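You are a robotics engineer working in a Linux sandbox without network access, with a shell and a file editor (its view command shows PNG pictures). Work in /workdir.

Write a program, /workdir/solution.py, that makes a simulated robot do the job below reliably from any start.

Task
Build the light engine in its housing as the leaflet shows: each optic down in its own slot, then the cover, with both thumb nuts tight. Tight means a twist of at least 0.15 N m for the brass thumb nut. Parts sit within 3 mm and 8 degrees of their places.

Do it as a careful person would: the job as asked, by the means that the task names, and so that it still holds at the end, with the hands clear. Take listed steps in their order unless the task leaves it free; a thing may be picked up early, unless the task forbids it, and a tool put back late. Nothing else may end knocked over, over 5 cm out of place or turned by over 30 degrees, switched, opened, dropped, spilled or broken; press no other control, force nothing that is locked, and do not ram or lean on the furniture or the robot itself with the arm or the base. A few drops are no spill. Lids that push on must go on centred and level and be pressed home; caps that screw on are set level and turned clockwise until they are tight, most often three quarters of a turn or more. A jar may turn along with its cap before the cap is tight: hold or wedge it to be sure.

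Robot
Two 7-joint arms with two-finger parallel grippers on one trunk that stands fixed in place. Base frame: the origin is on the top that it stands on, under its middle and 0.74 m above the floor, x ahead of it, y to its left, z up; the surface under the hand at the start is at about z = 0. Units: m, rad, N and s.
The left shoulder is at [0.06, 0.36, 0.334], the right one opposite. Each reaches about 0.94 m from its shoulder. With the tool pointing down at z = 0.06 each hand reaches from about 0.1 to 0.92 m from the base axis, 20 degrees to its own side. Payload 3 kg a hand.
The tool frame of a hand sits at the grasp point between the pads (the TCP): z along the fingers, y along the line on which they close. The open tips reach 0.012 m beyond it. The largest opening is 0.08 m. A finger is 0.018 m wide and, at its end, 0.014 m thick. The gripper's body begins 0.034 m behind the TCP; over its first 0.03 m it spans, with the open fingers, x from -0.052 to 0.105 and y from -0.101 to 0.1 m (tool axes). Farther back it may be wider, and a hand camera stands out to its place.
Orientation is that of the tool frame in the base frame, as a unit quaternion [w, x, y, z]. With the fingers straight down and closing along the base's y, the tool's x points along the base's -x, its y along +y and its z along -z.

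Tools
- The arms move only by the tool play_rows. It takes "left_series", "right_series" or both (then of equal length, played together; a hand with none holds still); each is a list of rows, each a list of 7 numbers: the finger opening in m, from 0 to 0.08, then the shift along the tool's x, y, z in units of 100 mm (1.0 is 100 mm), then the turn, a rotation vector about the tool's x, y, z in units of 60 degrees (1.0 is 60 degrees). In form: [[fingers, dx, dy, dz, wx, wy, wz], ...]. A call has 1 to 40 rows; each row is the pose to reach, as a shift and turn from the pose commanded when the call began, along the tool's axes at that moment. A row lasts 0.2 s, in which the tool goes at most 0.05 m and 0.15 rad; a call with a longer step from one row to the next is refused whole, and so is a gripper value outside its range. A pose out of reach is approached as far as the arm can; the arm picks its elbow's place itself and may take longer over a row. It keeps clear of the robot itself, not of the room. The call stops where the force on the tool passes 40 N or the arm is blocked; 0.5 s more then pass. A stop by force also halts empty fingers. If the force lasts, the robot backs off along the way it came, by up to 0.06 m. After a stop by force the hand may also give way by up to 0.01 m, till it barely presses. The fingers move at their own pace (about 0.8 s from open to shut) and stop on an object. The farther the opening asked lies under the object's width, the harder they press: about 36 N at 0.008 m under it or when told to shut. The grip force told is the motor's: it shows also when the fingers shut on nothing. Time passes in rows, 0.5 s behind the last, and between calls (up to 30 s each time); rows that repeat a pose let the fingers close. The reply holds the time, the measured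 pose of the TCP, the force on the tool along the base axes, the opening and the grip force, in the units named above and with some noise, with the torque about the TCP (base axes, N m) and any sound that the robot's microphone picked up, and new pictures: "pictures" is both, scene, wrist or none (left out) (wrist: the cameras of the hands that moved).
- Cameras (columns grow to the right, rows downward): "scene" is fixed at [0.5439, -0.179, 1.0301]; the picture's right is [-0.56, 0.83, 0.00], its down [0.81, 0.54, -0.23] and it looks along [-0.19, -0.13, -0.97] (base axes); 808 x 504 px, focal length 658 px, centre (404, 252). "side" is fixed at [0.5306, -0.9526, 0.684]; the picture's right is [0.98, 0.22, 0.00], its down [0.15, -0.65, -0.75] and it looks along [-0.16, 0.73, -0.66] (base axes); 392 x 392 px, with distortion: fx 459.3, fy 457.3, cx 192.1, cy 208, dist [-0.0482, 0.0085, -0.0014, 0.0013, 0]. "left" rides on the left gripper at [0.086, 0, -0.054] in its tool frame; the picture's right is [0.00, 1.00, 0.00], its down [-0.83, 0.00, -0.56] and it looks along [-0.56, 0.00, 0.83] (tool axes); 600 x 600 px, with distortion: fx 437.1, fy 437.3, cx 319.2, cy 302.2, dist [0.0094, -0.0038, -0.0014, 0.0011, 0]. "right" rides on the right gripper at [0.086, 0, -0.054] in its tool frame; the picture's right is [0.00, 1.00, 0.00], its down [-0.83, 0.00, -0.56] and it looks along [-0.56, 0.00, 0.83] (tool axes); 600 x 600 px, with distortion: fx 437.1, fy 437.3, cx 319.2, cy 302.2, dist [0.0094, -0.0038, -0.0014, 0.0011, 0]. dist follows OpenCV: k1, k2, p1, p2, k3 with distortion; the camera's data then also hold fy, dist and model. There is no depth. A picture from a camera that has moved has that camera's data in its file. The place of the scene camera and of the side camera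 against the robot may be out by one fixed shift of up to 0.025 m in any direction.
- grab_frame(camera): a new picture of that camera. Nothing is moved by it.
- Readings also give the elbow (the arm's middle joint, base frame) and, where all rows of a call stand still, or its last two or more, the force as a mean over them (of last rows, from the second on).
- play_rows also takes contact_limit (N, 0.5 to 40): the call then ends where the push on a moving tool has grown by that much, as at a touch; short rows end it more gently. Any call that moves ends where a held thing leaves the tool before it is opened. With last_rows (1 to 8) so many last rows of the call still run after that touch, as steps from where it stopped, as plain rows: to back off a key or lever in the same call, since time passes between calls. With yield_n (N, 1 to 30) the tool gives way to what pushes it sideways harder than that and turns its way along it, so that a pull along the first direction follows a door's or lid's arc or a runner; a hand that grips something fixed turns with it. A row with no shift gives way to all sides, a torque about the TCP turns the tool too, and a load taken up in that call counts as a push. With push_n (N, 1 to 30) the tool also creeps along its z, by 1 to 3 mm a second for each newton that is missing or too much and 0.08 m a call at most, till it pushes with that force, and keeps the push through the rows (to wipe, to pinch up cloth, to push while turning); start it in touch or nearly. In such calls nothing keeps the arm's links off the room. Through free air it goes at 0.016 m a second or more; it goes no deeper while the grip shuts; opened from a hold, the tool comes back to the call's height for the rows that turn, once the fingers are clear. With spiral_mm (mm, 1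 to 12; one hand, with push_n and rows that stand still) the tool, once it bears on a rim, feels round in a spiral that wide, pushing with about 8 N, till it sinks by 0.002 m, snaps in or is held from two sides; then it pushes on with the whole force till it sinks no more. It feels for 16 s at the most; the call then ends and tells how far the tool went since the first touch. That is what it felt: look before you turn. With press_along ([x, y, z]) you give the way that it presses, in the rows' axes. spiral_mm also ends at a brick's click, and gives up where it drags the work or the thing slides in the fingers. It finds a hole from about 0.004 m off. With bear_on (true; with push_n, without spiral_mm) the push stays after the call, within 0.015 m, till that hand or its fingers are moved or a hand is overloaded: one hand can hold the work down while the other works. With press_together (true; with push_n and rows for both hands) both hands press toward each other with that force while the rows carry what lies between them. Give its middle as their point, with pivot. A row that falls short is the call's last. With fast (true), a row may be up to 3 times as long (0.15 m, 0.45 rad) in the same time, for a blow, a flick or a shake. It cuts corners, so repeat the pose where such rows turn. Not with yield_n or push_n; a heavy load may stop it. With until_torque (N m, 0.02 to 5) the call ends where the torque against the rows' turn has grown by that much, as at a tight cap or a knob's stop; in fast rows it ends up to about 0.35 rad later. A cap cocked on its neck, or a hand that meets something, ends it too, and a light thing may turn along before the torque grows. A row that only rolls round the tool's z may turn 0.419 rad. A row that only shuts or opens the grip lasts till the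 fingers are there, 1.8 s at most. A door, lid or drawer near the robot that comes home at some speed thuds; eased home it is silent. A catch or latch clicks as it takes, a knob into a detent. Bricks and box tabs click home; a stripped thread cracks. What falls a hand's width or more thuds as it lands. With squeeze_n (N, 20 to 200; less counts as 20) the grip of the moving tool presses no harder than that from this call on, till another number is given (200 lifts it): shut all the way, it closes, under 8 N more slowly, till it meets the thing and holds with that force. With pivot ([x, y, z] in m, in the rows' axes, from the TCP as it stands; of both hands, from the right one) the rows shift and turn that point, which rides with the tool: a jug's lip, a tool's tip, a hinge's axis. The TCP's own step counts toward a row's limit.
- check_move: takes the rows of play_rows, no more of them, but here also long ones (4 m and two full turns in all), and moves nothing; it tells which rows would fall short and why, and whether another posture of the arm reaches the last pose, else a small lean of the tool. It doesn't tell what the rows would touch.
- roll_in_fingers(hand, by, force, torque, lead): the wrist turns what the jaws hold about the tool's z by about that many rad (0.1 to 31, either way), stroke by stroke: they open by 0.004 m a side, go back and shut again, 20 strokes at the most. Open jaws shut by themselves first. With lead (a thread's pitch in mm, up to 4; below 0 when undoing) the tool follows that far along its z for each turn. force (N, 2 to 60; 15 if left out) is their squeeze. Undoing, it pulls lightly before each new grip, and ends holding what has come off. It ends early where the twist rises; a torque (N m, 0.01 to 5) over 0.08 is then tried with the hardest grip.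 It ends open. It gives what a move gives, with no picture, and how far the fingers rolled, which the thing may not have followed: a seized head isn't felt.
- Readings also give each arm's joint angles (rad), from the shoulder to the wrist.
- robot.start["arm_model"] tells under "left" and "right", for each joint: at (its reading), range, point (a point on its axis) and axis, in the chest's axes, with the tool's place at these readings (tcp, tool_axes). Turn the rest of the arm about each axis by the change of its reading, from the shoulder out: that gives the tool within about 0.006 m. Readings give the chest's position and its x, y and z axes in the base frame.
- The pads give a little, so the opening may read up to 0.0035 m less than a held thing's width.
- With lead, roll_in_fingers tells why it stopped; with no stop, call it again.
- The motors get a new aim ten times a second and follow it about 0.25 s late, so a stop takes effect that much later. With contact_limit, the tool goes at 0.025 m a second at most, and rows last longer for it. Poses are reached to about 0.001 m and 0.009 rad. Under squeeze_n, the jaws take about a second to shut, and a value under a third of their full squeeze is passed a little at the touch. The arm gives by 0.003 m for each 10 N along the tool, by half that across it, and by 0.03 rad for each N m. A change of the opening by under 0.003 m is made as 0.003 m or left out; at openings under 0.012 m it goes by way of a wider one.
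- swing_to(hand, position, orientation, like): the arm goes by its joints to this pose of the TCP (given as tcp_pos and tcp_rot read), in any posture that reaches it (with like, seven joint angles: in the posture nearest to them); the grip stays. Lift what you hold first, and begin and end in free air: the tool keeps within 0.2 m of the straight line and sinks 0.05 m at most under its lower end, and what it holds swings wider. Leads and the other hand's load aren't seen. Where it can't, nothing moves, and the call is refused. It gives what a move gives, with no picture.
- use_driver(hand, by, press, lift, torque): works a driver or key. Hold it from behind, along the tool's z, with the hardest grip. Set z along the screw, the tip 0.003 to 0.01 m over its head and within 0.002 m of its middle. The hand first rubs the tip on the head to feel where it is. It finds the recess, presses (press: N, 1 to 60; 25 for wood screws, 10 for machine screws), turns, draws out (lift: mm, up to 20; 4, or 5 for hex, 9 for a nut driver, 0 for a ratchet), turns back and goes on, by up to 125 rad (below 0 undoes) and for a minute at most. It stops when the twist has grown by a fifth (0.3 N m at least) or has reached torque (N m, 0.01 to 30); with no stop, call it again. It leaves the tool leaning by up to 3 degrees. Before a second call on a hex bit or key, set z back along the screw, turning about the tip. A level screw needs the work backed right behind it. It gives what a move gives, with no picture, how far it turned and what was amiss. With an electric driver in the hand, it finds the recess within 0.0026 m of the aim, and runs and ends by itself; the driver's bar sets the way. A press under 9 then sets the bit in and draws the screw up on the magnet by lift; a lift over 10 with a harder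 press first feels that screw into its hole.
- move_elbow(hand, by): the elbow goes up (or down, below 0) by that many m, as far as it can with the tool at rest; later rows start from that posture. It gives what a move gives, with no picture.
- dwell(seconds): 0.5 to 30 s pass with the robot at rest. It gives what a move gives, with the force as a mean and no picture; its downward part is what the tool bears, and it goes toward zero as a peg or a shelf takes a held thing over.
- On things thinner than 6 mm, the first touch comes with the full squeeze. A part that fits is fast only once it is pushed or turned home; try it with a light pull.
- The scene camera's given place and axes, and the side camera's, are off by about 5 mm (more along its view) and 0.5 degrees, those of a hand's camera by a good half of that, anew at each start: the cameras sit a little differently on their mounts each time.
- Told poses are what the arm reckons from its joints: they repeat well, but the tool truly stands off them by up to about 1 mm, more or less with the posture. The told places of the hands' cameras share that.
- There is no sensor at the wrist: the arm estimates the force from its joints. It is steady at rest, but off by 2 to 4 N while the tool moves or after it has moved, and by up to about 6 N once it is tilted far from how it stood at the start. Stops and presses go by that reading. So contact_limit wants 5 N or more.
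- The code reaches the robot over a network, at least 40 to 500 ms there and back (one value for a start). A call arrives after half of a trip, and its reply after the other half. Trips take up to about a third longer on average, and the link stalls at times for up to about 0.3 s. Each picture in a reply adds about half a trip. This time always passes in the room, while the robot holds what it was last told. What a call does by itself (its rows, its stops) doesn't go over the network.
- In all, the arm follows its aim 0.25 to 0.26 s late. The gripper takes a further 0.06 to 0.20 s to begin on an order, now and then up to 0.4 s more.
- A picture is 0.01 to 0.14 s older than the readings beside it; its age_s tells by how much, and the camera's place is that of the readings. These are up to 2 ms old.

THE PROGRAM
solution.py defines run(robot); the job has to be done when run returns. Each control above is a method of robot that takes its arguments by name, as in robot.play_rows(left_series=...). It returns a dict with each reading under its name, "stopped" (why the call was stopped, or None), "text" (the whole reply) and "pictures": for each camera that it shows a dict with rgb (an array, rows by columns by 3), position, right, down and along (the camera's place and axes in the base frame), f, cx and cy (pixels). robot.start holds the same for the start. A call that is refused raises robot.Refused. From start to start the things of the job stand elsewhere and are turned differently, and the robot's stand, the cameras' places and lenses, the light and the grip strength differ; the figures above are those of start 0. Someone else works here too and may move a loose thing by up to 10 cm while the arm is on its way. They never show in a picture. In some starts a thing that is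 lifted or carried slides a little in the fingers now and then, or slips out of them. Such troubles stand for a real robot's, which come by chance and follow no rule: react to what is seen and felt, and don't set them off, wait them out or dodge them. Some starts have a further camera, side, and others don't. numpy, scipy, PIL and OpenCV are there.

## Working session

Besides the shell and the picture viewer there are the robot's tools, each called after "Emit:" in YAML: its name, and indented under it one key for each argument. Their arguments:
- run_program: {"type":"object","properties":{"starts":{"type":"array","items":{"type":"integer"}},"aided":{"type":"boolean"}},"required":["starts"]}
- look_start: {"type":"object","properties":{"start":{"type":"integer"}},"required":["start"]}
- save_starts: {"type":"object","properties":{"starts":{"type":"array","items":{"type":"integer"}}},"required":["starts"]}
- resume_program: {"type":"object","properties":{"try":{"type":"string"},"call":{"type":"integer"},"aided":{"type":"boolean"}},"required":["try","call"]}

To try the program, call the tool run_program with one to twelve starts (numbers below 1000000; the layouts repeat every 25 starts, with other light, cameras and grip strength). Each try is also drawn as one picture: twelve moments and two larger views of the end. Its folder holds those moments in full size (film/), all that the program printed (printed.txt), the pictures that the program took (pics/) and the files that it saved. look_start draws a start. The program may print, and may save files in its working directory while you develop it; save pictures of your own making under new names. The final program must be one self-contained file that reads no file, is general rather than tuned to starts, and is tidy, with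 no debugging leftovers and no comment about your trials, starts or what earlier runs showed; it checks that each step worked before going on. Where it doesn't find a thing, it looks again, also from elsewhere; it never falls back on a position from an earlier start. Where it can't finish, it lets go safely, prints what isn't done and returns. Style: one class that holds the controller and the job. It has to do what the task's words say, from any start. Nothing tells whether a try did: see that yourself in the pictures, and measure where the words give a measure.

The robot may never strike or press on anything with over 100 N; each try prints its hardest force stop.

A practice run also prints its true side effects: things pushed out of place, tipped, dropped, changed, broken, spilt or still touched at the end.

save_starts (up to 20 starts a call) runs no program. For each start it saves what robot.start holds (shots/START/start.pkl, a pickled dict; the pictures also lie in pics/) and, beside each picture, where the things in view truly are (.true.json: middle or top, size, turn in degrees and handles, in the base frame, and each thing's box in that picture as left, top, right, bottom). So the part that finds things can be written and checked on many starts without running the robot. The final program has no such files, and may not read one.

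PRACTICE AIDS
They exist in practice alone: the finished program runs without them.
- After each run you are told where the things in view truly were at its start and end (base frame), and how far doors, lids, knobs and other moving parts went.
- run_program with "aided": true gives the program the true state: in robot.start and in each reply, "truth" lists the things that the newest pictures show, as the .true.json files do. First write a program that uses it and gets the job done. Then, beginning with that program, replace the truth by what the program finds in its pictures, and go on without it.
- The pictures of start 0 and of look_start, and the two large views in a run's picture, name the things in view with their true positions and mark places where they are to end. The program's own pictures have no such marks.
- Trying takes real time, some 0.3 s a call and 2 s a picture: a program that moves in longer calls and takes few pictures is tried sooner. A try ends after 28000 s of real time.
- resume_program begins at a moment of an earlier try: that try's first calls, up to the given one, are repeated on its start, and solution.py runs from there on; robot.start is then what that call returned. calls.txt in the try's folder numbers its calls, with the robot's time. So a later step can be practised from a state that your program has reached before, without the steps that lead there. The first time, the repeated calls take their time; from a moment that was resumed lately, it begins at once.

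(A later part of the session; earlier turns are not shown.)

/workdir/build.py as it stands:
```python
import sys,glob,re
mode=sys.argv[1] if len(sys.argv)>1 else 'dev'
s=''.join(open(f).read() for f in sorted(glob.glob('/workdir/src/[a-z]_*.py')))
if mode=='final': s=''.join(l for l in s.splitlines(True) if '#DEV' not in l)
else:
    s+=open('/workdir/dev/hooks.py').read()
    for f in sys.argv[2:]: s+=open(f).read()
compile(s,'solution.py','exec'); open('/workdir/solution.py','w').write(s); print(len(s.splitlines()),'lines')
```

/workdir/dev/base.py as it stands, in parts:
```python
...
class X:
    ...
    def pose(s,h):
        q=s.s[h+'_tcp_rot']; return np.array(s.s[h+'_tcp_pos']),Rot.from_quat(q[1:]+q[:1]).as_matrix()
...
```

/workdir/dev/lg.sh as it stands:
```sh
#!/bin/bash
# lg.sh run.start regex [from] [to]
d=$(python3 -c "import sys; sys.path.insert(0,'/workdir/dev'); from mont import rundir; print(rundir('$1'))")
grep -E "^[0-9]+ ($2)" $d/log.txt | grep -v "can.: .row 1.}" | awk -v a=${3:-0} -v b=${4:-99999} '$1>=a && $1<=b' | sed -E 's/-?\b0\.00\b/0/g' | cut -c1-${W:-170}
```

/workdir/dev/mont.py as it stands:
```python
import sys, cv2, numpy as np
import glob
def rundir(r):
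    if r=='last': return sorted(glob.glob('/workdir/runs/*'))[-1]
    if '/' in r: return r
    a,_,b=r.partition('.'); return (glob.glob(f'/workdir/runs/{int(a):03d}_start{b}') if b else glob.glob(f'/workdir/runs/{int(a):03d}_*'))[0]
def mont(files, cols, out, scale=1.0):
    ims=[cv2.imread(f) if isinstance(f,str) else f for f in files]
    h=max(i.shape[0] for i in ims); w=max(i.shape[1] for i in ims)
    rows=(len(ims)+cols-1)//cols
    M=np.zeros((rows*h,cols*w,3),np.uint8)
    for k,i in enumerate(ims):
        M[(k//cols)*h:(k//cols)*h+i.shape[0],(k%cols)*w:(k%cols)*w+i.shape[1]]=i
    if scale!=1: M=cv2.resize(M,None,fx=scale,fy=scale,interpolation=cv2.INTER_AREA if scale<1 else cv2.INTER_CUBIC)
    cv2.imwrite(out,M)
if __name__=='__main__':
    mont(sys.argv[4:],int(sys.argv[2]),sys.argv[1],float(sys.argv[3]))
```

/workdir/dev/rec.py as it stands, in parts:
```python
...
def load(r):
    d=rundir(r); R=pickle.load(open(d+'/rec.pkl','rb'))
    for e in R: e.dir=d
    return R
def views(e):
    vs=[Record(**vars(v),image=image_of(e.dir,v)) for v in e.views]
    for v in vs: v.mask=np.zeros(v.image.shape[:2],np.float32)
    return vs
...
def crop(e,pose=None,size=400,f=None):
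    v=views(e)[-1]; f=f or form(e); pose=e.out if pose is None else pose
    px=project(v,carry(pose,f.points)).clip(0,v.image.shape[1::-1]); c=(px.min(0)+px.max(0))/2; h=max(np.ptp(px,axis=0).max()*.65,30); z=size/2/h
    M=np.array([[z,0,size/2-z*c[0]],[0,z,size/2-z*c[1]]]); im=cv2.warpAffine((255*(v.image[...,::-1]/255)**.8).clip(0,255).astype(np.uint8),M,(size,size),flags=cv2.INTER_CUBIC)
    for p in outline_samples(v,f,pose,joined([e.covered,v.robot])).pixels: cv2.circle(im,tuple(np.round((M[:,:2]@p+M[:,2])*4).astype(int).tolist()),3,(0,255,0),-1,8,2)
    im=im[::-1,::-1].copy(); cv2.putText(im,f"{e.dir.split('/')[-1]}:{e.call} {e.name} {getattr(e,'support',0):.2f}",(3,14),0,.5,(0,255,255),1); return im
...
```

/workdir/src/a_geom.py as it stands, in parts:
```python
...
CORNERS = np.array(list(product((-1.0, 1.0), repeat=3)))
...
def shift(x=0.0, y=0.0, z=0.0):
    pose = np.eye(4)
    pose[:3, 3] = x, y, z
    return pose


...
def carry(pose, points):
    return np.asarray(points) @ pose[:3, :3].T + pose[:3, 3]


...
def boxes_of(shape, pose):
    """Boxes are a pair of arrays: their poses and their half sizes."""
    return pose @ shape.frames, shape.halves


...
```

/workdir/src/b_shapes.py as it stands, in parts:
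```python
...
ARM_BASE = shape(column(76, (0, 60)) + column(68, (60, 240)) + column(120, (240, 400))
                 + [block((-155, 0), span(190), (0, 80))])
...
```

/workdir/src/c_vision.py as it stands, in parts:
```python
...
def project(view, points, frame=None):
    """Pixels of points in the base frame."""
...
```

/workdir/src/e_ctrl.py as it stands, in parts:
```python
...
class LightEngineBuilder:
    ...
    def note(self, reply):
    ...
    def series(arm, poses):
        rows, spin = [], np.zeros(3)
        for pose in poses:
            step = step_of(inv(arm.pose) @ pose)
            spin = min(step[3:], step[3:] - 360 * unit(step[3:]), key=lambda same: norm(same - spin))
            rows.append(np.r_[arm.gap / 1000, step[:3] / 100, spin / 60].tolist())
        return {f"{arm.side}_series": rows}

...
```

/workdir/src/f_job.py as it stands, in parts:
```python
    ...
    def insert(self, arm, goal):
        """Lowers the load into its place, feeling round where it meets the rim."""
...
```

View /workdir/runs/035_start15/film.png

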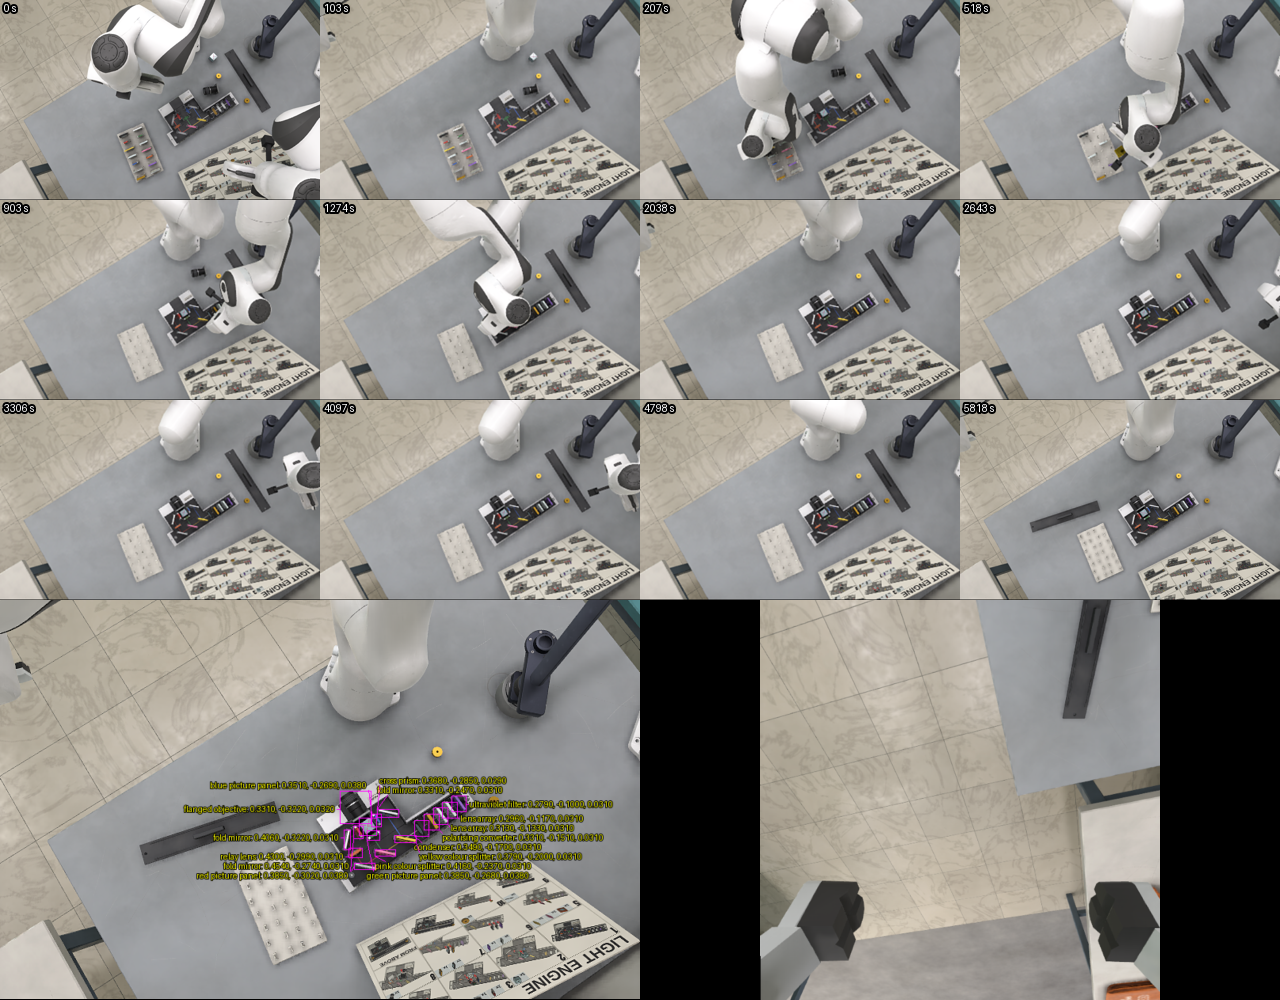

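```bash
cd /workdir && W=200 dev/lg.sh 35.15 "" 620 700 | grep -v " short " | head -40; echo; W=200 dev/lg.sh 35.15 "examined|candidate" 700 1110 | head -40; echo;  W=220 dev/lg.sh 35.15 "" 2225 2245 | grep -v " short " | head -30;  W=220 dev/lg.sh 35.15 "" 2600 2622 | grep -v " short " | head -30
```

```text
624 seat objective 2 0.77 0.75 442 [0.06 -0.73 0.61 | -1.47 -0.06 -0.06]
633 seat mirror 3 0.82 0.72 125 [-0.87 0.94 -0.21 | 1.72 0.38 -0.18]
633 seat green panel 3 0.86 0.76 176 [0.49 -0.64 0.23 | -0.77 -0.10 -0.56]
633 seat lens array 3 0.83 0.74 99 [-0.05 -0.37 0.64 | 0.45 -1.01 -0.23]
633 seat pink splitter 3 0.93 0.80 127 [-0.20 1.43 0.22 | 2.50 0.43 -0.05]
633 seat relay lens 3 0.96 0.80 97 [1.02 0.14 -0.15 | 0.42 -1.03 -0.55]
633 seat ultraviolet filter 3 0.96 0.84 79 [-0.90 -0.10 -0.62 | -0.56 0.87 -0.16]
633 seat mirror 3 0.75 0.64 114 [-1.00 -0.82 -0.08 | -2.01 0.97 -0.16]
633 seat condenser 3 0.81 0.75 117 [0.02 -1.36 -0.48 | -1.48 -0.28 0.19]
633 seat red panel 3 0.67 0.53 180 [-0.62 -2.06 1.73 | -3.06 0.71 -1.01]
633 seat yellow splitter 3 0.92 0.84 128 [0.23 2.10 0.21 | 3.33 -0.84 0.19]
633 seat lens array 3 0.85 0.76 103 [-0.04 1.30 0.50 | 2.34 0.27 -0.19]
633 seat blue panel 3 0.87 0.72 186 [-0.55 -1.66 0.25 | -1.76 0.34 -1.22]
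633 seat mirror 3 0.91 0.76 126 [-0.08 -0.45 0.49 | -0.22 -0.42 -1.10]
633 seat converter 3 0.82 0.73 106 [0.15 -0.61 0.04 | -0.11 -0.36 -0.44]
633 seat objective 3 0.83 0.80 309 [0 0.38 -0.74 | 0.04 -0.16 -0.16]
633 seat prism 3 0.79 0.73 262 [0.21 -0.15 0.62 | -0.49 0.61 0.07]
633 STEP red panel
642 rack 0.90 144 [572.31 -433.66 -1.29 | 0 0 -53.95]
642 candidate red panel 3 0.58 15.21 [384.54 -302.15 11.54 | 0.44 -0.30 -136.23]
651 examined red panel 6 0.53 21.94 [384.53 -302.08 11.61 | -0.46 0.23 44.25]
690 rack 0.87 134 [572.42 -434.04 -1.30 | 0 0 -54.18]
690 candidate red panel 3 0.60 16.40 [384.52 -302.38 11.38 | -0.60 0.52 43.45]
699 examined red panel 6 0.55 27.23 [384.45 -302.35 11.59 | -0.67 0.49 43.75]

708 candidate red panel 3 0.51 9.70 [280.33 -256.90 21.72 | -88.11 84.00 -133.17]
717 examined red panel 6 0.37 -25.03 [284.03 -251.95 22.94 | -130.94 83.55 -175.90]
726 candidate red panel 3 0.55 14.68 [349.20 -430.35 34.85 | 127.24 -11.14 149.94]
735 examined red panel 6 0.15 -152.74 [345.38 -422.76 32.97 | -128.39 9.74 -31.64]
744 candidate red panel 3 0 0 [384.66 -302.09 12.28 | 0.07 -0.03 44.94]
744 examined red panel 3 0 0 [384.66 -302.09 12.28 | 0.07 -0.03 44.94]
754 candidate red panel 3 0.29 -0.23 [386.09 -303.04 12.38 | 4.52 0.77 -144.93]
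754 examined red panel 3 0.29 -0.23 [386.09 -303.04 12.38 | 4.52 0.77 -144.93]
769 candidate red panel 3 0 0 [384.66 -302.09 12.28 | 0.07 -0.03 44.94]
769 examined red panel 3 0 0 [384.66 -302.09 12.28 | 0.07 -0.03 44.94]
784 candidate red panel 3 0.54 20.73 [429.16 -3.33 30.03 | -11.31 47.82 -60.42]
799 examined red panel 6 0.28 -80.48 [434.10 -10.27 22.97 | -6.98 25.77 -55.96]
815 candidate red panel 3 0 0 [384.66 -302.09 12.28 | 0.07 -0.03 44.94]
815 examined red panel 3 0 0 [384.66 -302.09 12.28 | 0.07 -0.03 44.94]
824 candidate red panel 3 0 0 [384.66 -302.09 12.28 | 0.07 -0.03 44.94]
824 examined red panel 3 0 0 [384.66 -302.09 12.28 | 0.07 -0.03 44.94]
833 candidate red panel 3 0 0 [384.66 -302.09 12.28 | 0.07 -0.03 44.94]
833 examined red panel 3 0 0 [384.66 -302.09 12.28 | 0.07 -0.03 44.94]
843 candidate red panel 3 0 0 [384.66 -302.09 12.28 | 0.07 -0.03 44.94]
843 examined red panel 3 0 0 [384.66 -302.09 12.28 | 0.07 -0.03 44.94]
858 candidate red panel 3 0 0 [384.66 -302.09 12.28 | 0.07 -0.03 44.94]
858 examined red panel 3 0 0 [384.66 -302.09 12.28 | 0.07 -0.03 44.94]
867 candidate red panel 3 0 0 [384.66 -302.09 12.28 | 0.07 -0.03 44.94]
867 examined red panel 3 0 0 [384.66 -302.09 12.28 | 0.07 -0.03 44.94]
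877 candidate red panel 3 0 0 [384.66 -302.09 12.28 | 0.07 -0.03 44.94]
877 examined red panel 3 0 0 [384.66 -302.09 12.28 | 0.07 -0.03 44.94]
886 candidate red panel 3 0 0 [384.66 -302.09 12.28 | 0.07 -0.03 44.94]
886 examined red panel 3 0 0 [384.66 -302.09 12.28 | 0.07 -0.03 44.94]
917 candidate red panel 3 0.47 3.96 [-116.85 260.47 13.02 | 90.74 -39.75 -44.11]
917 examined red panel 3 0.47 3.96 [-116.85 260.47 13.02 | 90.74 -39.75 -44.11]
955 candidate red panel 2 0 0 [384.66 -302.09 12.28 | 0.07 -0.03 44.94]
955 examined red panel 2 0 0 [384.66 -302.09 12.28 | 0.07 -0.03 44.94]
998 candidate red panel 3 0.73 16.91 [65.31 259.89 11.63 | -72.05 -73.30 -56.56]
1023 examined red panel 6 0.64 25.69 [65.36 259.81 12.20 | -71.38 -73.52 -58.14]
1076 candidate red panel 3 0.65 11.27 [66.60 262.58 17.76 | -112.32 -77.09 -22.86]
1100 examined red panel 6 0.76 34.76 [69.03 265.37 13.75 | -80.55 -78.65 -48.76]

2234 examined red panel 6 0.63 8.93 [61.69 264.00 14.63 | 110.83 -88.79 122.14]
2236 STOP stopped in row 1 (left hand): the arm was blocked (forearm on something outside); the commanded pose is now the measured one
2236 extra {'the left forearm leant on something, up to 231 N': ''}
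2236 elbow left [1.618, -0.716, -1.026, 2.904, -0.51, 1.18, -2.482] 188.23 [-739.75 414.95 599.59]
2237 raised [1.225, -0.497, -0.559, 2.929, -0.183, 1.073, -2.756] 81.75 80.10
2239 STOP stopped in row 1 (left hand): the arm was blocked (forearm on something outside); the commanded pose is now the measured one
2239 extra {'the left forearm leant on something, up to 193 N': ''}
2239 elbow left [1.618, -0.723, -1.035, 2.911, -0.531, 1.189, -2.464] 190.92 [-741.87 417.07 597.58]
2240 raised [0.911, -0.443, -0.201, 2.941, -0.016, 1.058, -2.894] 27.34 80.10
2242 STOP stopped in row 1 (left hand): the arm was blocked (forearm on something outside); the commanded pose is now the measured one
2242 extra {'the left forearm leant on something, up to 116 N': ''}
2242 elbow left [1.611, -0.721, -1.031, 2.915, -0.534, 1.189, -2.463] 190.40 [-742.72 416.36 597.38]
2243 raised [1.213, -0.497, -0.553, 2.941, -0.201, 1.072, -2.744] 80.51 80.10
2600 raised [0.855, 0.569, 0.55, 2.082, 0.271, 0.457, -1.536] 74.79 75.60
2601 examined red panel 6 0.69 25.86 [61.56 -260.84 11.90 | -89.63 80.80 -143.15]
2601 found red panel slant 90 [-208.21 -203.31 11.49]   
2601 takes red panel 0 0
2601 takes cover 0 71
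2609 option right cover 58.83 [0 5.00 19.00 | 180.00 -15.00 -90.00] 70.00 [88, 249, 19, -13, -8, 13] [-33, 475, 19, 18, -13, 7]
2612 locate cover 0.55 447 [71.01 -116.13 0 | 0 0 30.17] [-0.20 -0.87 0 | 0 0 0.01]
2616 STOP stopped in row 3 (right hand): the force on the tool passed its limit at 98 N (the readings are from after the stop); the commanded pose is now the measured one
2616 gripped 69.60 [0 0.10 11.00] [0.36 0.51 -0.32 | -0.01 0.41 -0.13]
2621 lowered -0.20 [0.23 0.30 0.27 | -0.04 -0.07 -0.18] [-4.20 2.40 5.70] [-0.061, 0.538, -0.433, 2.349]
```

```bash
cd /workdir && W=200 dev/lg.sh 35.5 "" 770 792 | grep -v " short " | head -20; echo; echo "all lowerings with q4>2.8:"; for d in runs/029_start* runs/035_start*; do grep -E "^[0-9]+ lowered" $d/log.txt | python3 -c "
import sys,re
for l in sys.stdin:
    q=eval(l[l.rfind('['):])
    if q[3]>2.82: print('$d'[5:],l.split()[0],l.split()[2],q)
"; done | head -70; python3 - <<'E'
import pickle,glob
s=pickle.load(open(sorted(glob.glob('/workdir/shots/*/start.pkl'))[0],'rb'))
for k in('left','right'): print(s['arm_model'][k])
E
```

```text
772 option right cover 18.29 [0 0 19.50 | 180.00 0 0] 10 [74, 515, 20, 110, 0, 0] [44, 340, 69, 45, 0, 0]
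775 locate cover 0.92 552 [205.15 134.92 0 | 0 0 48.90] [0.68 0.32 0 | 0 0 0]
779 gripped 9.60 [-1.10 -1.00 3.50] [0.50 0.30 0 | -0.16 -0.20 0.13]
783 housing 0.97 33 [-0.07 -0.88 0.28 | 0 0 -0.01]
784 STOP stopped in row 13 (right hand): the force on the tool passed its limit at 40 N (the readings are from after the stop); the commanded pose is now the measured one
784 lowered 12.53 [-0.03 -1.14 -12.53 | -0.10 0.08 -0.17] [-1.80 -1.90 2.40] [-0.332, 0.065, 1.037, 2.897]
786 STOP stopped in row 7 (right hand): the force on the tool passed its limit at 40 N (the readings are from after the stop); the commanded pose is now the measured one
786 lowered 0.93 [0.30 -0.43 -0.93 | -0.10 0.08 -0.17] [-1.00 -0.60 0.40] [-0.192, 0.136, 0.824, 2.875]
792 seat cover 2 0.87 0.83 659 [-0.79 -0.18 1.21 | 0.07 0.05 0.18]
792 STEP nut
792 unwind [-0.159, -1.103, 0.757, 2.733, 0.532, 1.518, -0.911] [-118.83 209.46 -84.29]
792 elbow right [-0.159, -1.103, 0.757, 2.733, 0.532, 1.518, -0.911] 255.15 [-303.40 -376.27 531.38]

all lowerings with q4>2.8:
029_start1 808 0.67 [0.525, 0.105, -0.031, 2.852]
029_start12 192 0.18 [0.096, 0.199, 0.023, 2.897]
029_start12 210 -0.08 [-0.038, 0.223, 0.188, 2.847]
029_start12 228 13.04 [-0.058, 0.11, 0.26, 2.978]
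029_start12 230 0.04 [0.131, 0.176, 0.044, 2.953]
029_start12 277 -0.12 [-0.487, 0.236, 0.782, 2.838]
029_start12 373 12.74 [0.246, 0.185, 0.162, 2.826]
029_start12 393 -0.59 [0.51, 0.218, 0.168, 2.857]
029_start12 411 17.98 [0.11, 0.157, 0.489, 2.866]
029_start12 413 17.98 [0.106, 0.157, 0.492, 2.868]
029_start12 415 17.68 [0.117, 0.157, 0.482, 2.866]
029_start12 417 32.38 [0.01, 0.087, 0.653, 2.89]
029_start12 419 17.28 [0.105, 0.161, 0.489, 2.864]
029_start12 441 -0.08 [0.473, 0.229, 0.248, 2.841]
029_start12 459 12.71 [-0.01, 0.199, 0.449, 2.836]
029_start12 479 12.29 [-0.178, 0.232, 0.632, 2.824]
029_start13 70 0.59 [-0.3, 0.218, 0.585, 2.831]
029_start13 88 13.14 [-0.246, 0.133, 0.377, 2.953]
029_start13 90 0.54 [-0.093, 0.197, 0.185, 2.916]
029_start13 112 -0.08 [-0.016, 0.208, 0.244, 2.885]
029_start13 236 12.84 [0.061, 0.082, 0.466, 2.918]
029_start13 238 -0.26 [0.072, 0.152, 0.424, 2.889]
029_start13 256 13.06 [-0.115, 0.131, 0.227, 2.939]
029_start13 258 -0.64 [-0.009, 0.197, 0.099, 2.915]
029_start13 355 12.95 [0.22, 0.183, 0.182, 2.824]
029_start13 375 0.39 [0.335, 0.223, 0.159, 2.84]
029_start13 393 -0.08 [0.529, 0.237, 0.257, 2.824]
029_start13 453 0.36 [0.206, 0.244, 0.342, 2.827]
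029_start16 94 12.87 [-0.642, 0.202, 0.609, 2.859]
029_start16 96 0.07 [-0.539, 0.26, 0.478, 2.822]
029_start16 136 12.70 [-0.532, 0.161, 0.611, 2.923]
029_start16 138 -0.20 [-0.403, 0.229, 0.445, 2.873]
029_start16 160 -0.10 [-0.51, 0.234, 0.805, 2.838]
029_start16 306 24.48 [-0.279, 0.185, 0.831, 2.854]
029_start16 330 12.31 [0.0, 0.232, 0.663, 2.826]
029_start16 422 -0.35 [-0.463, 0.173, 0.459, 2.916]
029_start16 449 0.35 [0.358, 0.106, 0.115, 2.85]
029_start17 288 0.40 [-0.157, 0.211, 0.176, 2.871]
029_start17 324 0.50 [-0.276, 0.209, 0.339, 2.896]
029_start17 347 -0.02 [-0.358, 0.197, 0.667, 2.847]
029_start17 482 5.43 [0.115, 0.229, 0.422, 2.829]
029_start17 484 5.43 [0.105, 0.23, 0.435, 2.829]
029_start17 486 5.33 [0.127, 0.229, 0.415, 2.827]
029_start17 488 20.23 [0.002, 0.164, 0.583, 2.861]
029_start17 490 4.93 [0.096, 0.23, 0.445, 2.826]
029_start17 512 12.97 [0.12, 0.208, 0.567, 2.836]
029_start17 536 12.88 [0.047, 0.187, 0.401, 2.838]
029_start17 626 8.27 [-0.492, 0.124, 0.511, 2.941]
029_start17 628 2.87 [-0.463, 0.157, 0.473, 2.922]
029_start17 630 -0.13 [-0.454, 0.175, 0.456, 2.916]
029_start20 192 -0.10 [-0.384, 0.23, 0.358, 2.847]
029_start20 214 13.33 [-0.447, 0.202, 0.553, 2.843]
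029_start20 234 13.45 [-0.419, 0.138, 0.522, 2.943]
029_start20 236 0.15 [-0.297, 0.208, 0.365, 2.897]
029_start20 258 -0.21 [-0.531, 0.243, 0.822, 2.836]
029_start20 487 -0.10 [0.065, 0.246, 0.876, 2.897]
029_start20 626 0.29 [0.002, 0.091, 0.836, 2.882]
029_start8 162 0.05 [-0.209, 0.213, 0.23, 2.866]
029_start8 198 12.43 [-0.541, 0.159, 0.623, 2.929]
029_start8 200 -0.47 [-0.41, 0.225, 0.456, 2.88]
029_start8 222 -0.03 [-0.134, 0.173, 0.459, 2.854]
029_start8 240 12.94 [-0.22, 0.169, 0.237, 2.854]
029_start8 242 0.14 [-0.173, 0.225, 0.173, 2.838]
029_start8 340 0.56 [0.449, 0.22, 0.213, 2.85]
029_start8 379 13.29 [0.412, 0.173, 0.337, 2.859]
029_start8 381 0.09 [0.497, 0.23, 0.223, 2.838]
035_start11 111 -0.32 [0.124, 0.162, 0.365, 2.889]
035_start11 129 0.20 [0.461, 0.229, 0.831, 2.871]
035_start11 240 12.72 [0.419, 0.103, 0.101, 2.979]
035_start11 242 -0.38 [0.497, 0.169, 0.01, 2.964]
{'at': [0.71244, 0.39828, -0.04433, 1.54584, 0.01833, 1.19782, 0.66514], 'range': [[-2.86234, 2.86234], [-1.72788, 1.72788], [-2.86234, 2.86234], [0.10472, 3.03687], [-2.86234, 2.86234], [-0.57596, 3.12414], [-3.64774, 2.07694]], 'point': [[0.06, 0.36, 0.0], [0.06, 0.36, 0.0], [0.1527, 0.2799, 0.2913], [0.2126, 0.233, 0.2593], [0.5168, -0.0074, 0.1963], [0.5168, -0.0074, 0.1963], [0.586, -0.0617, 0.0893]], 'axis': [[0.0, 0.0, -1.0], [0.6537, 0.7568, 0.0], [-0.2935, 0.2535, -0.9217], [0.6222, 0.7827, 0.0172], [-0.7329, 0.5746, 0.3643], [0.6171, 0.7869, 0.0002], [-0.0002, 0.0, 1.0]], 'slides': [False, False, False, False, False, False, False], 'tcp': [0.5861, -0.0617, -0.0107], 'tool_axes': [[-1.0, -0.0002, -0.0002], [-0.0002, 1.0, 0.0], [0.0002, 0.0, -1.0]]}
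{'at': [-0.17942, -0.65886, -0.03648, 2.58291, -0.02513, 1.2158, -0.19932], 'range': [[-2.86234, 2.86234], [-1.72788, 1.72788], [-2.86234, 2.86234], [0.10472, 3.03687], [-2.86234, 2.86234], [-0.57596, 3.12414], [-3.64774, 2.07694]], 'point': [[0.06, -0.36, 0.0], [0.06, -0.36, 0.0], [-0.1304, -0.3255, 0.2499], [-0.0668, -0.3401, 0.3004], [0.3139, -0.4192, 0.2448], [0.3139, -0.4192, 0.2448], [0.4003, -0.4368, 0.1379]], 'axis': [[0.0, 0.0, 1.0], [0.1785, 0.9839, 0.0], [-0.6024, 0.1093, 0.7907], [0.2067, 0.9782, 0.0223], [0.9195, -0.1864, -0.3462], [0.1983, 0.9802, -0.0012], [0.0012, -0.0015, -1.0]], 'slides': [False, False, False, False, False, False, False], 'tcp': [0.4004, -0.437, 0.0379], 'tool_axes': [[-1.0, 0.0003, -0.0012], [0.0003, 1.0, -0.0015], [0.0012, -0.0015, -1.0]]}Exception ignored on flushing sys.stdout:
BrokenPipeError: [Errno 32] Broken pipe
Exception ignored on flushing sys.stdout:
BrokenPipeError: [Errno 32] Broken pipe
Exception ignored on flushing sys.stdout:
BrokenPipeError: [Errno 32] Broken pipe
Exception ignored on flushing sys.stdout:
BrokenPipeError: [Errno 32] Broken pipe
Exception ignored on flushing sys.stdout:
BrokenPipeError: [Errno 32] Broken pipe
Exception ignored on flushing sys.stdout:
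BrokenPipeError: [Errno 32] Broken pipe
Exception ignored on flushing sys.stdout:
BrokenPipeError: [Errno 32] Broken pipe
Exception ignored on flushing sys.stdout:
BrokenPipeError: [Errno 32] Broken pipe
Exception ignored on flushing sys.stdout:
BrokenPipeError: [Errno 32] Broken pipe
```

```bash
cd /workdir && W=200 dev/lg.sh 35.14 "" 905 1031 | grep -v -E " (short|elbow|raised|takes) " | head -60; grep -A25 GAVEUP runs/035_start14/log.txt | cut -c1-160; cat dev/rec.py
```

```text
905 STOP touch
905 lowered 17.23 [0.47 0.08 -17.23 | -0.09 -0.06 0.24] [-0.80 1.80 1.60] [1.29, 0.508, -0.211, 2.072]
907 STOP touch
907 lowered 5.14 [0.76 0 -5.14 | -0.15 0.08 0.13] [0.50 2.60 3.30] [1.278, 0.536, -0.194, 2.065]
915 seat cover 2 0.87 0.85 641 [0.03 0.17 0.23 | -0.03 0.06 -0.19]
915 STEP nut
917 option left nut 7.85 [0 0 16.50 | 180.00 0 -60.00] 22 [-88, 512, 16, -112, 0, 0] [-67, 447, 71, -112, 0, 0]
922 locate nut 0.92 142 [72.90 -152.27 0 | 0 0 -5.62] [-1.93 -0.71 0 | 0 0 0]
926 gripped 20.90 [-0.90 1.50 2.10] [0.20 -0.35 -0.40 | 0.35 -0.09 -0.02]
931 housing 0 0 [0 0 0 | 0 0 0]
932 STOP touch
932 lowered 3.90 [0.29 0.42 -3.90 | -0.15 0.10 -0.12] [-0.50 2.60 2.90] [0.764, 0.258, 0.367, 2.56]
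934 STOP touch
934 lowered 3.70 [-0.06 -0.08 -3.70 | -0.07 -0.31 0.29] [-2.30 1.30 0.30] [0.752, 0.26, 0.377, 2.559]
936 STOP touch
936 lowered 0.70 [-1.61 -0.36 -0.70 | 0.21 0.07 0.03] [-0.50 3.70 1.60] [0.761, 0.265, 0.367, 2.562]
937 roll 3.14 2  []
938 nut 0.78 192 [-0.32 -1.07 6.10 | 0 0 0] [0.56 0.32 22.00 | -179.84 0.25 -120.38]
941 roll 16.06 6  []
942 nut 0.77 190 [-1.03 -0.85 4.22 | 0 0 0] [0.28 0.08 21.60 | -179.93 0.68 -141.21]
945 roll 15.53 6  []
946 nut 0.76 181 [-0.31 -0.57 1.84 | 0 0 0] [0.35 -0.04 20.20 | -179.87 0.26 -131.67]
949 STOP the twist at the wrist rose to the torque asked for
949 roll 2.60 4  []
950 nut 0.82 192 [1.00 -0.87 1.78 | 0 0 0] [0.47 0.03 17.90 | -179.94 0.08 -57.41]
953 roll 13.98 7  []
954 nut 0.75 185 [-0.92 -0.83 2.04 | 0 0 0] [0.03 -0.47 20.60 | -179.99 0.06 -139.67]
956 STEP nut
956 unwind [-0.213, 0.541, 1.288, 2.51, -0.908, 0.682, -3.505] [149.40 71.92 -45.41]
958 unwound [-0.134, 0.419, 1.216, 2.529, -0.752, 0.595, -3.608] [16.33 -192.53 260.50 | 0.05 -0.10 -97.38]
994 SETBACK no hand can get at the nut
1030 GAVEUP Traceback (most recent call last):
1030 END sim 2012.20 cpu 598.35
1030 GAVEUP Traceback (most recent call last):
  File "solution.py", line 1819, in build
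    self.do_step(*step)
    ~~~~~~~~~~~~^^^^^^^
  File "solution.py", line 1785, in do_step
    self.find(thing)
    ~~~~~~~~~^^^^^^^
  File "solution.py", line 1423, in find
    self.examine(thing, spots[0])
    ~~~~~~~~~~~~^^^^^^^^^^^^^^^^^
  File "solution.py", line 1388, in examine
    found = settle(views, form, part.guesses, self.clutter())
  File "solution.py", line 771, in settle
    fits = best(flat(guesses), slack * (1, 1, .2, .1, .1, 1), best(guesses, 1.3 * slack))
                                                              ~~~~^^^^^^^^^^^^^^^^^^^^^^
  File "solution.py", line 759, in best
    fits = [*earlier, *(fit(views, form, pose, slack, covered) for pose in poses)]
           ^^^^^^^^^^^^^^^^^^^^^^^^^^^^^^^^^^^^^^^^^^^^^^^^^^^^^^^^^^^^^^^^^^^^^^^
  File "solution.py", line 759, in <genexpr>
    fits = [*earlier, *(fit(views, form, pose, slack, covered) for pose in poses)]
                        ~~~^^^^^^^^^^^^^^^^^^^^^^^^^^^^^^^^^^^
  File "solution.py", line 1855, in fit
    _REC.append(Record(op="fit", call=views[-1].call, name=_name(form), views=[_slim(v) for v in views], form=form if _name(form) == "rack" else None, pose=pose
                                      ~~~~~^^^^
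IndexError: list index out of range

import sys; sys.path.insert(0,'/workdir/dev')
from off import *
from mont import rundir
_idx={}
def image_of(d,v):
    if d not in _idx: _idx[d]=[(f,np.array(json.load(open(f))['position'])*1e3) for f in sorted(glob.glob(d+'/pics/*.json'),key=lambda f:int(f.split('/')[-1].split('_')[0]))]
    c=[f for f,p in _idx[d] if norm(p-v.told[:3,3])<.01 and '/000_' not in f]
    if len(c)>1 and hasattr(v,'sum'): c=[f for f in c if int(cv2.imread(f[:-5]+'.png').sum())==v.sum] or c
    return cv2.imread(c[0][:-5]+'.png')[...,::-1].astype(np.float32)
def load(r):
    d=rundir(r); R=pickle.load(open(d+'/rec.pkl','rb'))
    for e in R: e.dir=d
    return R
def views(e):
    vs=[Record(**vars(v),image=image_of(e.dir,v)) for v in e.views]
    for v in vs: v.mask=np.zeros(v.image.shape[:2],np.float32)
    return vs
def form(e): return KINDS[e.name].shape if e.name in KINDS else {'housing':HOUSING,'leaflet':LEAFLET}.get(e.name,e.form)
def crop(e,pose=None,size=400,f=None):
    v=views(e)[-1]; f=f or form(e); pose=e.out if pose is None else pose
    px=project(v,carry(pose,f.points)).clip(0,v.image.shape[1::-1]); c=(px.min(0)+px.max(0))/2; h=max(np.ptp(px,axis=0).max()*.65,30); z=size/2/h
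    M=np.array([[z,0,size/2-z*c[0]],[0,z,size/2-z*c[1]]]); im=cv2.warpAffine((255*(v.image[...,::-1]/255)**.8).clip(0,255).astype(np.uint8),M,(size,size),flags=cv2.INTER_CUBIC)
    for p in outline_samples(v,f,pose,joined([e.covered,v.robot])).pixels: cv2.circle(im,tuple(np.round((M[:,:2]@p+M[:,2])*4).astype(int).tolist()),3,(0,255,0),-1,8,2)
    im=im[::-1,::-1].copy(); cv2.putText(im,f"{e.dir.split('/')[-1]}:{e.call} {e.name} {getattr(e,'support',0):.2f}",(3,14),0,.5,(0,255,255),1); return im
if __name__=='__main__':
    # rec.py run cols size call[:name] ...
    R=load(sys.argv[1]); ims=[]
    for a in sys.argv[4:]:
        c,_,n=a.partition(':'); es=[e for e in R if e.op=='fit' and e.call==int(c) and (n in e.name if n else e.name not in('housing','rack'))]
        ims.append(crop(es[-1],size=int(sys.argv[3])))
    mont(ims,int(sys.argv[2]),'/workdir/view/m1.png')
```

```bash
cd /workdir && cat > dev/x10.py <<'E'
def DEV_MAIN(b):
    arm=b.arms[1]; arm.gap=0.0
    start=arm.pose.copy()
    print("start",arm.joints,arm.force)
    for z in list(np.arange(2.5,27,2.5))+list(np.arange(26,35.5,1.0)):
        r=b.note(b.robot.play_rows(**b.series(arm,[shift(z=-z)@start]*2),contact_limit=9))
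        print("%.1f"%z,"%.1f"%r["time"],arm.joints,arm.force,(arm.pose-start)[:3,3].round(1),(r["stopped"] or "")[:90])
E
python3 build.py dev dev/x10.py; sed -n 108,113p runs/035_start11/calls.txt; sed -n 126,131p runs/035_start11/calls.txt; sed -n 782,788p runs/035_start5/calls.txt; sed -n 2613,2618p runs/035_start15/calls.txt; W=200 dev/lg.sh 35.14 "elbow|raised|short" 935 965
```

```text
1912 lines
108 151.1 s check_move
109 155.2 s play_rows
110 155.7 s grab_frame
111 161.7 s play_rows
112 163.4 s play_rows
113 165.4 s play_rows
126 190.1 s play_rows
127 190.7 s check_move
128 197.4 s play_rows
129 202.8 s play_rows
130 204.5 s play_rows
131 206.5 s play_rows
782 1481.3 s play_rows
783 1481.5 s grab_frame
784 1484.9 s play_rows
785 1488.4 s play_rows
786 1490.4 s play_rows
787 1491.9 s play_rows
788 1493.6 s play_rows
2613 5749.8 s play_rows
2614 5750.8 s play_rows
2615 5753.4 s play_rows
2616 5754.9 s play_rows
2617 5757.2 s play_rows
2618 5757.7 s check_move
938 elbow left [0.323, 0.363, 0.749, 2.529, -0.651, 0.422, -3.334] 91.32 [-447.26 264.33 607.98]
939 raised [0.469, 0.319, 0.62, 2.541, -0.524, 0.387, -3.423] 69.93 33.20
942 elbow left [-0.007, 0.572, 1.051, 2.482, -1.007, 0.604, -3.461] 169.92 [-428.19 335.68 578.12]
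943 raised [0.234, 0.403, 0.829, 2.515, -0.742, 0.461, -3.632] 107.82 34.90
946 elbow left [-0.012, 0.583, 1.049, 2.48, -1.025, 0.602, -3.285] 173.54 [-426.63 338.65 575.21]
947 raised [0.436, 0.337, 0.648, 2.536, -0.567, 0.391, -3.588] 76.82 32.90
950 elbow left [0.517, 0.323, 0.572, 2.543, -0.503, 0.367, -2.34] 66.85 [-451.55 240.44 612.11]
951 raised [0.808, 0.276, 0.319, 2.559, -0.272, 0.33, -2.506] 34.25 33.70
956 elbow left [-0.213, 0.541, 1.288, 2.51, -0.908, 0.682, -3.505] 171.91 [-457.64 349.97 593.12]
957 raised [-0.134, 0.419, 1.216, 2.529, -0.752, 0.595, -3.608] 133.25 33.00
958 short (row 3: joint 7 at its end (1 is at the shoulder); short by 0.014 m and 0.07 rad; another posture of the arm reaches the
959 short (row 3: joint 7 at its end (1 is at the shoulder); short by 0.019 m and 0.262 rad; no clear posture reaches the last pos
960 short (row 11: the arm would meet the robot's body; short by 0.006 m and 0.0 rad; no clear posture reaches the last pose from 
961 short (row 3: joint 7 at its end (1 is at the shoulder); short by 0.007 m and 0.105 rad; no clear posture reaches the last pos
962 short (row 13: the arm would meet the robot's body; short by 0.014 m and 0.0 rad; no clear posture reaches the last pose from 
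963 short (row 3: joint 7 at its end (1 is at the shoulder); short by 0.006 m and 0.07 rad; no clear posture reaches the last pose
964 short (row 3: joint 7 at its end (1 is at the shoulder); short by 0.006 m and 0.14 rad; another posture of the arm reaches the
965 short (row 2: joint 7 at its end (1 is at the shoulder); short by 0.003 m and 0.052 rad; no clear posture reaches the last pos
```

Emit:
resume_program:
  try: "035_start11"
  call: 110

```text
start 11: the program ran to its end; ended at 183 s after 20 calls; force stops 0; side effects: optics prism is still touched; picture: runs/036_start11/film.png
truly, at the start (base frame, m): ultraviolet filter middle [0.545, -0.29, 0.027], turned -48.0 degrees; lens array middle [0.473, -0.353, 0.027], turned -48.0 degrees; lens array middle [0.541, -0.381, 0.027], turned -48.0 degrees; polarising converter middle [0.612, -0.318, 0.027], turned -48.0 degrees; condenser middle [0.469, -0.445, 0.027], turned -48.0 degrees; yellow colour splitter middle [0.517, -0.403, 0.027], turned -48.0 degrees; pink colour splitter middle [0.497, -0.332, 0.027], turned -48.0 degrees; fold mirror middle [0.425, -0.396, 0.027], turned -48.0 degrees; fold mirror middle [0.588, -0.339, 0.027], turned -48.0 degrees; fold mirror middle [0.568, -0.268, 0.027], turned -48.0 degrees; relay lens middle [0.521, -0.311, 0.027], turned -48.0 degrees; blue picture panel middle [0.565, -0.36, 0.034], turned -48.0 degrees; green picture panel middle [0.449, -0.375, 0.034], turned -48.0 degrees; red picture panel middle [0.493, -0.424, 0.034], turned -48.0 degrees; cross prism middle [0.349, -0.375, 0.017], turned -9.0 degrees; flanged objective middle [0.356, -0.05, 0.02], turned -139.0 degrees
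truly, at the end (base frame, m): ultraviolet filter middle [0.545, -0.29, 0.027], turned -48.0 degrees; lens array middle [0.473, -0.353, 0.027], turned -48.0 degrees; lens array middle [0.541, -0.381, 0.027], turned -48.0 degrees; polarising converter middle [0.612, -0.318, 0.027], turned -48.0 degrees; condenser middle [0.469, -0.445, 0.027], turned -48.0 degrees; yellow colour splitter middle [0.517, -0.403, 0.027], turned -48.0 degrees; pink colour splitter middle [0.497, -0.332, 0.027], turned -48.0 degrees; fold mirror middle [0.425, -0.396, 0.027], turned -48.0 degrees; fold mirror middle [0.588, -0.339, 0.027], turned -48.0 degrees; fold mirror middle [0.568, -0.268, 0.027], turned -48.0 degrees; relay lens middle [0.521, -0.311, 0.027], turned -48.0 degrees; blue picture panel middle [0.565, -0.36, 0.034], turned -48.0 degrees; green picture panel middle [0.449, -0.375, 0.034], turned -48.0 degrees; red picture panel middle [0.493, -0.424, 0.034], turned -48.0 degrees; cross prism middle [0.298, -0.214, 0.029], turned 45.0 degrees; flanged objective middle [0.356, -0.05, 0.02], turned -139.0 degrees
start [0.112, -0.005, 0.447, 2.925, -0.131, 0.476, -0.093] [-2.7  3.6 -0.8]
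2.5 157.2 [0.11, 0.005, 0.445, 2.925, -0.15, 0.468, -0.086] [-1.2  2.7 -0.3] [ 0.   0.2 -1.8] 
5.0 158.6 [0.106, 0.021, 0.442, 2.922, -0.166, 0.457, -0.066] [-0.6  1.5 -1.8] [ 0.2  0.  -5. ] 
7.5 159.9 [0.105, 0.035, 0.436, 2.92, -0.187, 0.449, -0.052] [-1.1  0.4 -0.9] [-0.1  0.1 -8. ] 
10.0 161.2 [0.105, 0.045, 0.435, 2.918, -0.201, 0.442, -0.042] [-0.5  0.7 -1.4] [ 0.   0.2 -9.7] 
12.5 162.5 [0.103, 0.058, 0.429, 2.916, -0.22, 0.433, -0.028] [-1.8 -0.3 -0.4] [ -0.1   0.2 -12.2] 
15.0 163.8 [0.103, 0.07, 0.422, 2.913, -0.239, 0.426, -0.014] [-2.1  2.   0.7] [  0.    0.3 -14.7] 
17.5 165.2 [0.103, 0.086, 0.412, 2.911, -0.265, 0.415, 0.002] [-1.   1.4 -1.1] [  0.5  -0.5 -17.9] 
20.0 166.5 [0.105, 0.096, 0.408, 2.908, -0.279, 0.41, 0.012] [-4.   1.1 -1.3] [  0.2   0.1 -19.8] 
22.5 167.8 [0.108, 0.108, 0.4, 2.908, -0.3, 0.4, 0.028] [-0.7  1.  -0.7] [ -0.8  -0.7 -22.7] 
25.0 169.2 [0.112, 0.12, 0.393, 2.902, -0.316, 0.396, 0.042] [ 0.5  1.1 -1.4] [ -0.3   0.  -25.2] 
26.0 170.5 [0.112, 0.126, 0.389, 2.899, -0.325, 0.394, 0.047] [-0.2  1.3 -2.4] [  0.6   0.7 -25.6] 
27.0 171.8 [0.113, 0.129, 0.386, 2.901, -0.332, 0.389, 0.052] [-0.4  2.7 -1.2] [ -0.5   0.2 -26.8] 
28.0 173.1 [0.115, 0.136, 0.379, 2.899, -0.344, 0.384, 0.059] [-2.8  2.   0.5] [  0.   -0.2 -28.2] 
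29.0 174.5 [0.117, 0.141, 0.375, 2.897, -0.351, 0.382, 0.065] [-2.6  2.2 -1.2] [ -0.2  -0.1 -29.5] 
30.0 175.8 [0.117, 0.141, 0.377, 2.897, -0.351, 0.382, 0.065] [-2.9  2.3 -1.6] [ -0.2  -0.1 -29.5] 
31.0 177.1 [0.119, 0.152, 0.37, 2.894, -0.363, 0.377, 0.07] [-3.9  4.7  0.2] [  0.2   0.3 -31.2] 
32.0 178.4 [0.119, 0.155, 0.37, 2.889, -0.358, 0.387, 0.07] [-3.7  4.8  0.7] [  0.2   0.2 -31.6] 
33.0 179.8 [0.127, 0.159, 0.356, 2.896, -0.387, 0.367, 0.096] [-5.6  4.6 -0.4] [ -0.4   0.  -33. ] 
34.0 181.1 [0.12, 0.162, 0.365, 2.889, -0.37, 0.379, 0.075] [-6.6  2.9  5.7] [  0.2   0.4 -33.2] 
35.0 182.6 [0.117, 0.162, 0.367, 2.889, -0.367, 0.379, 0.07] [-1.4  1.7 -0.3] [  0.3   0.4 -33.2] stopped in row 2 (right hand): the force on the tool changed by as much as was asked; the
```

```bash
cd /workdir
cat > /tmp/a.py <<'E'
import sys; sys.path.insert(0,'/workdir/dev')
from rec import *
R=load('35.15'); ims=[]
for call in (633,651,1100):
    e=max([e for e in R if e.op=='fit' and e.call==call and e.name=='red panel'][-6:],key=lambda e:e.support)
    for v in e.views[-3:]:
        ims.append(crop(Record(**{**vars(e),'views':[v]}),size=330))
e=[e for e in R if e.op=='fit' and e.call==1100][-1]
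for v in views(e)[:3]:
    im=v.image[...,::-1].astype(np.uint8).copy()
    for fr,h in zip(*boxes_of(ARM_BASE,shift(60,360))):
        if fr[2,3]>100: continue
        px=np.round(project(v,carry(fr,CORNERS*h))).astype(np.int32)
        cv2.polylines(im,[px[[0,1,3,2,0,4,5,1,3,7,5,4,6,2,6,7]]],False,(0,255,0),1)
    ims.append(cv2.resize(im,(330,330),interpolation=cv2.INTER_AREA))
mont(ims,3,'/workdir/view/m1.png')
E
python3 /tmp/a.py
```

```text
(no output)
```

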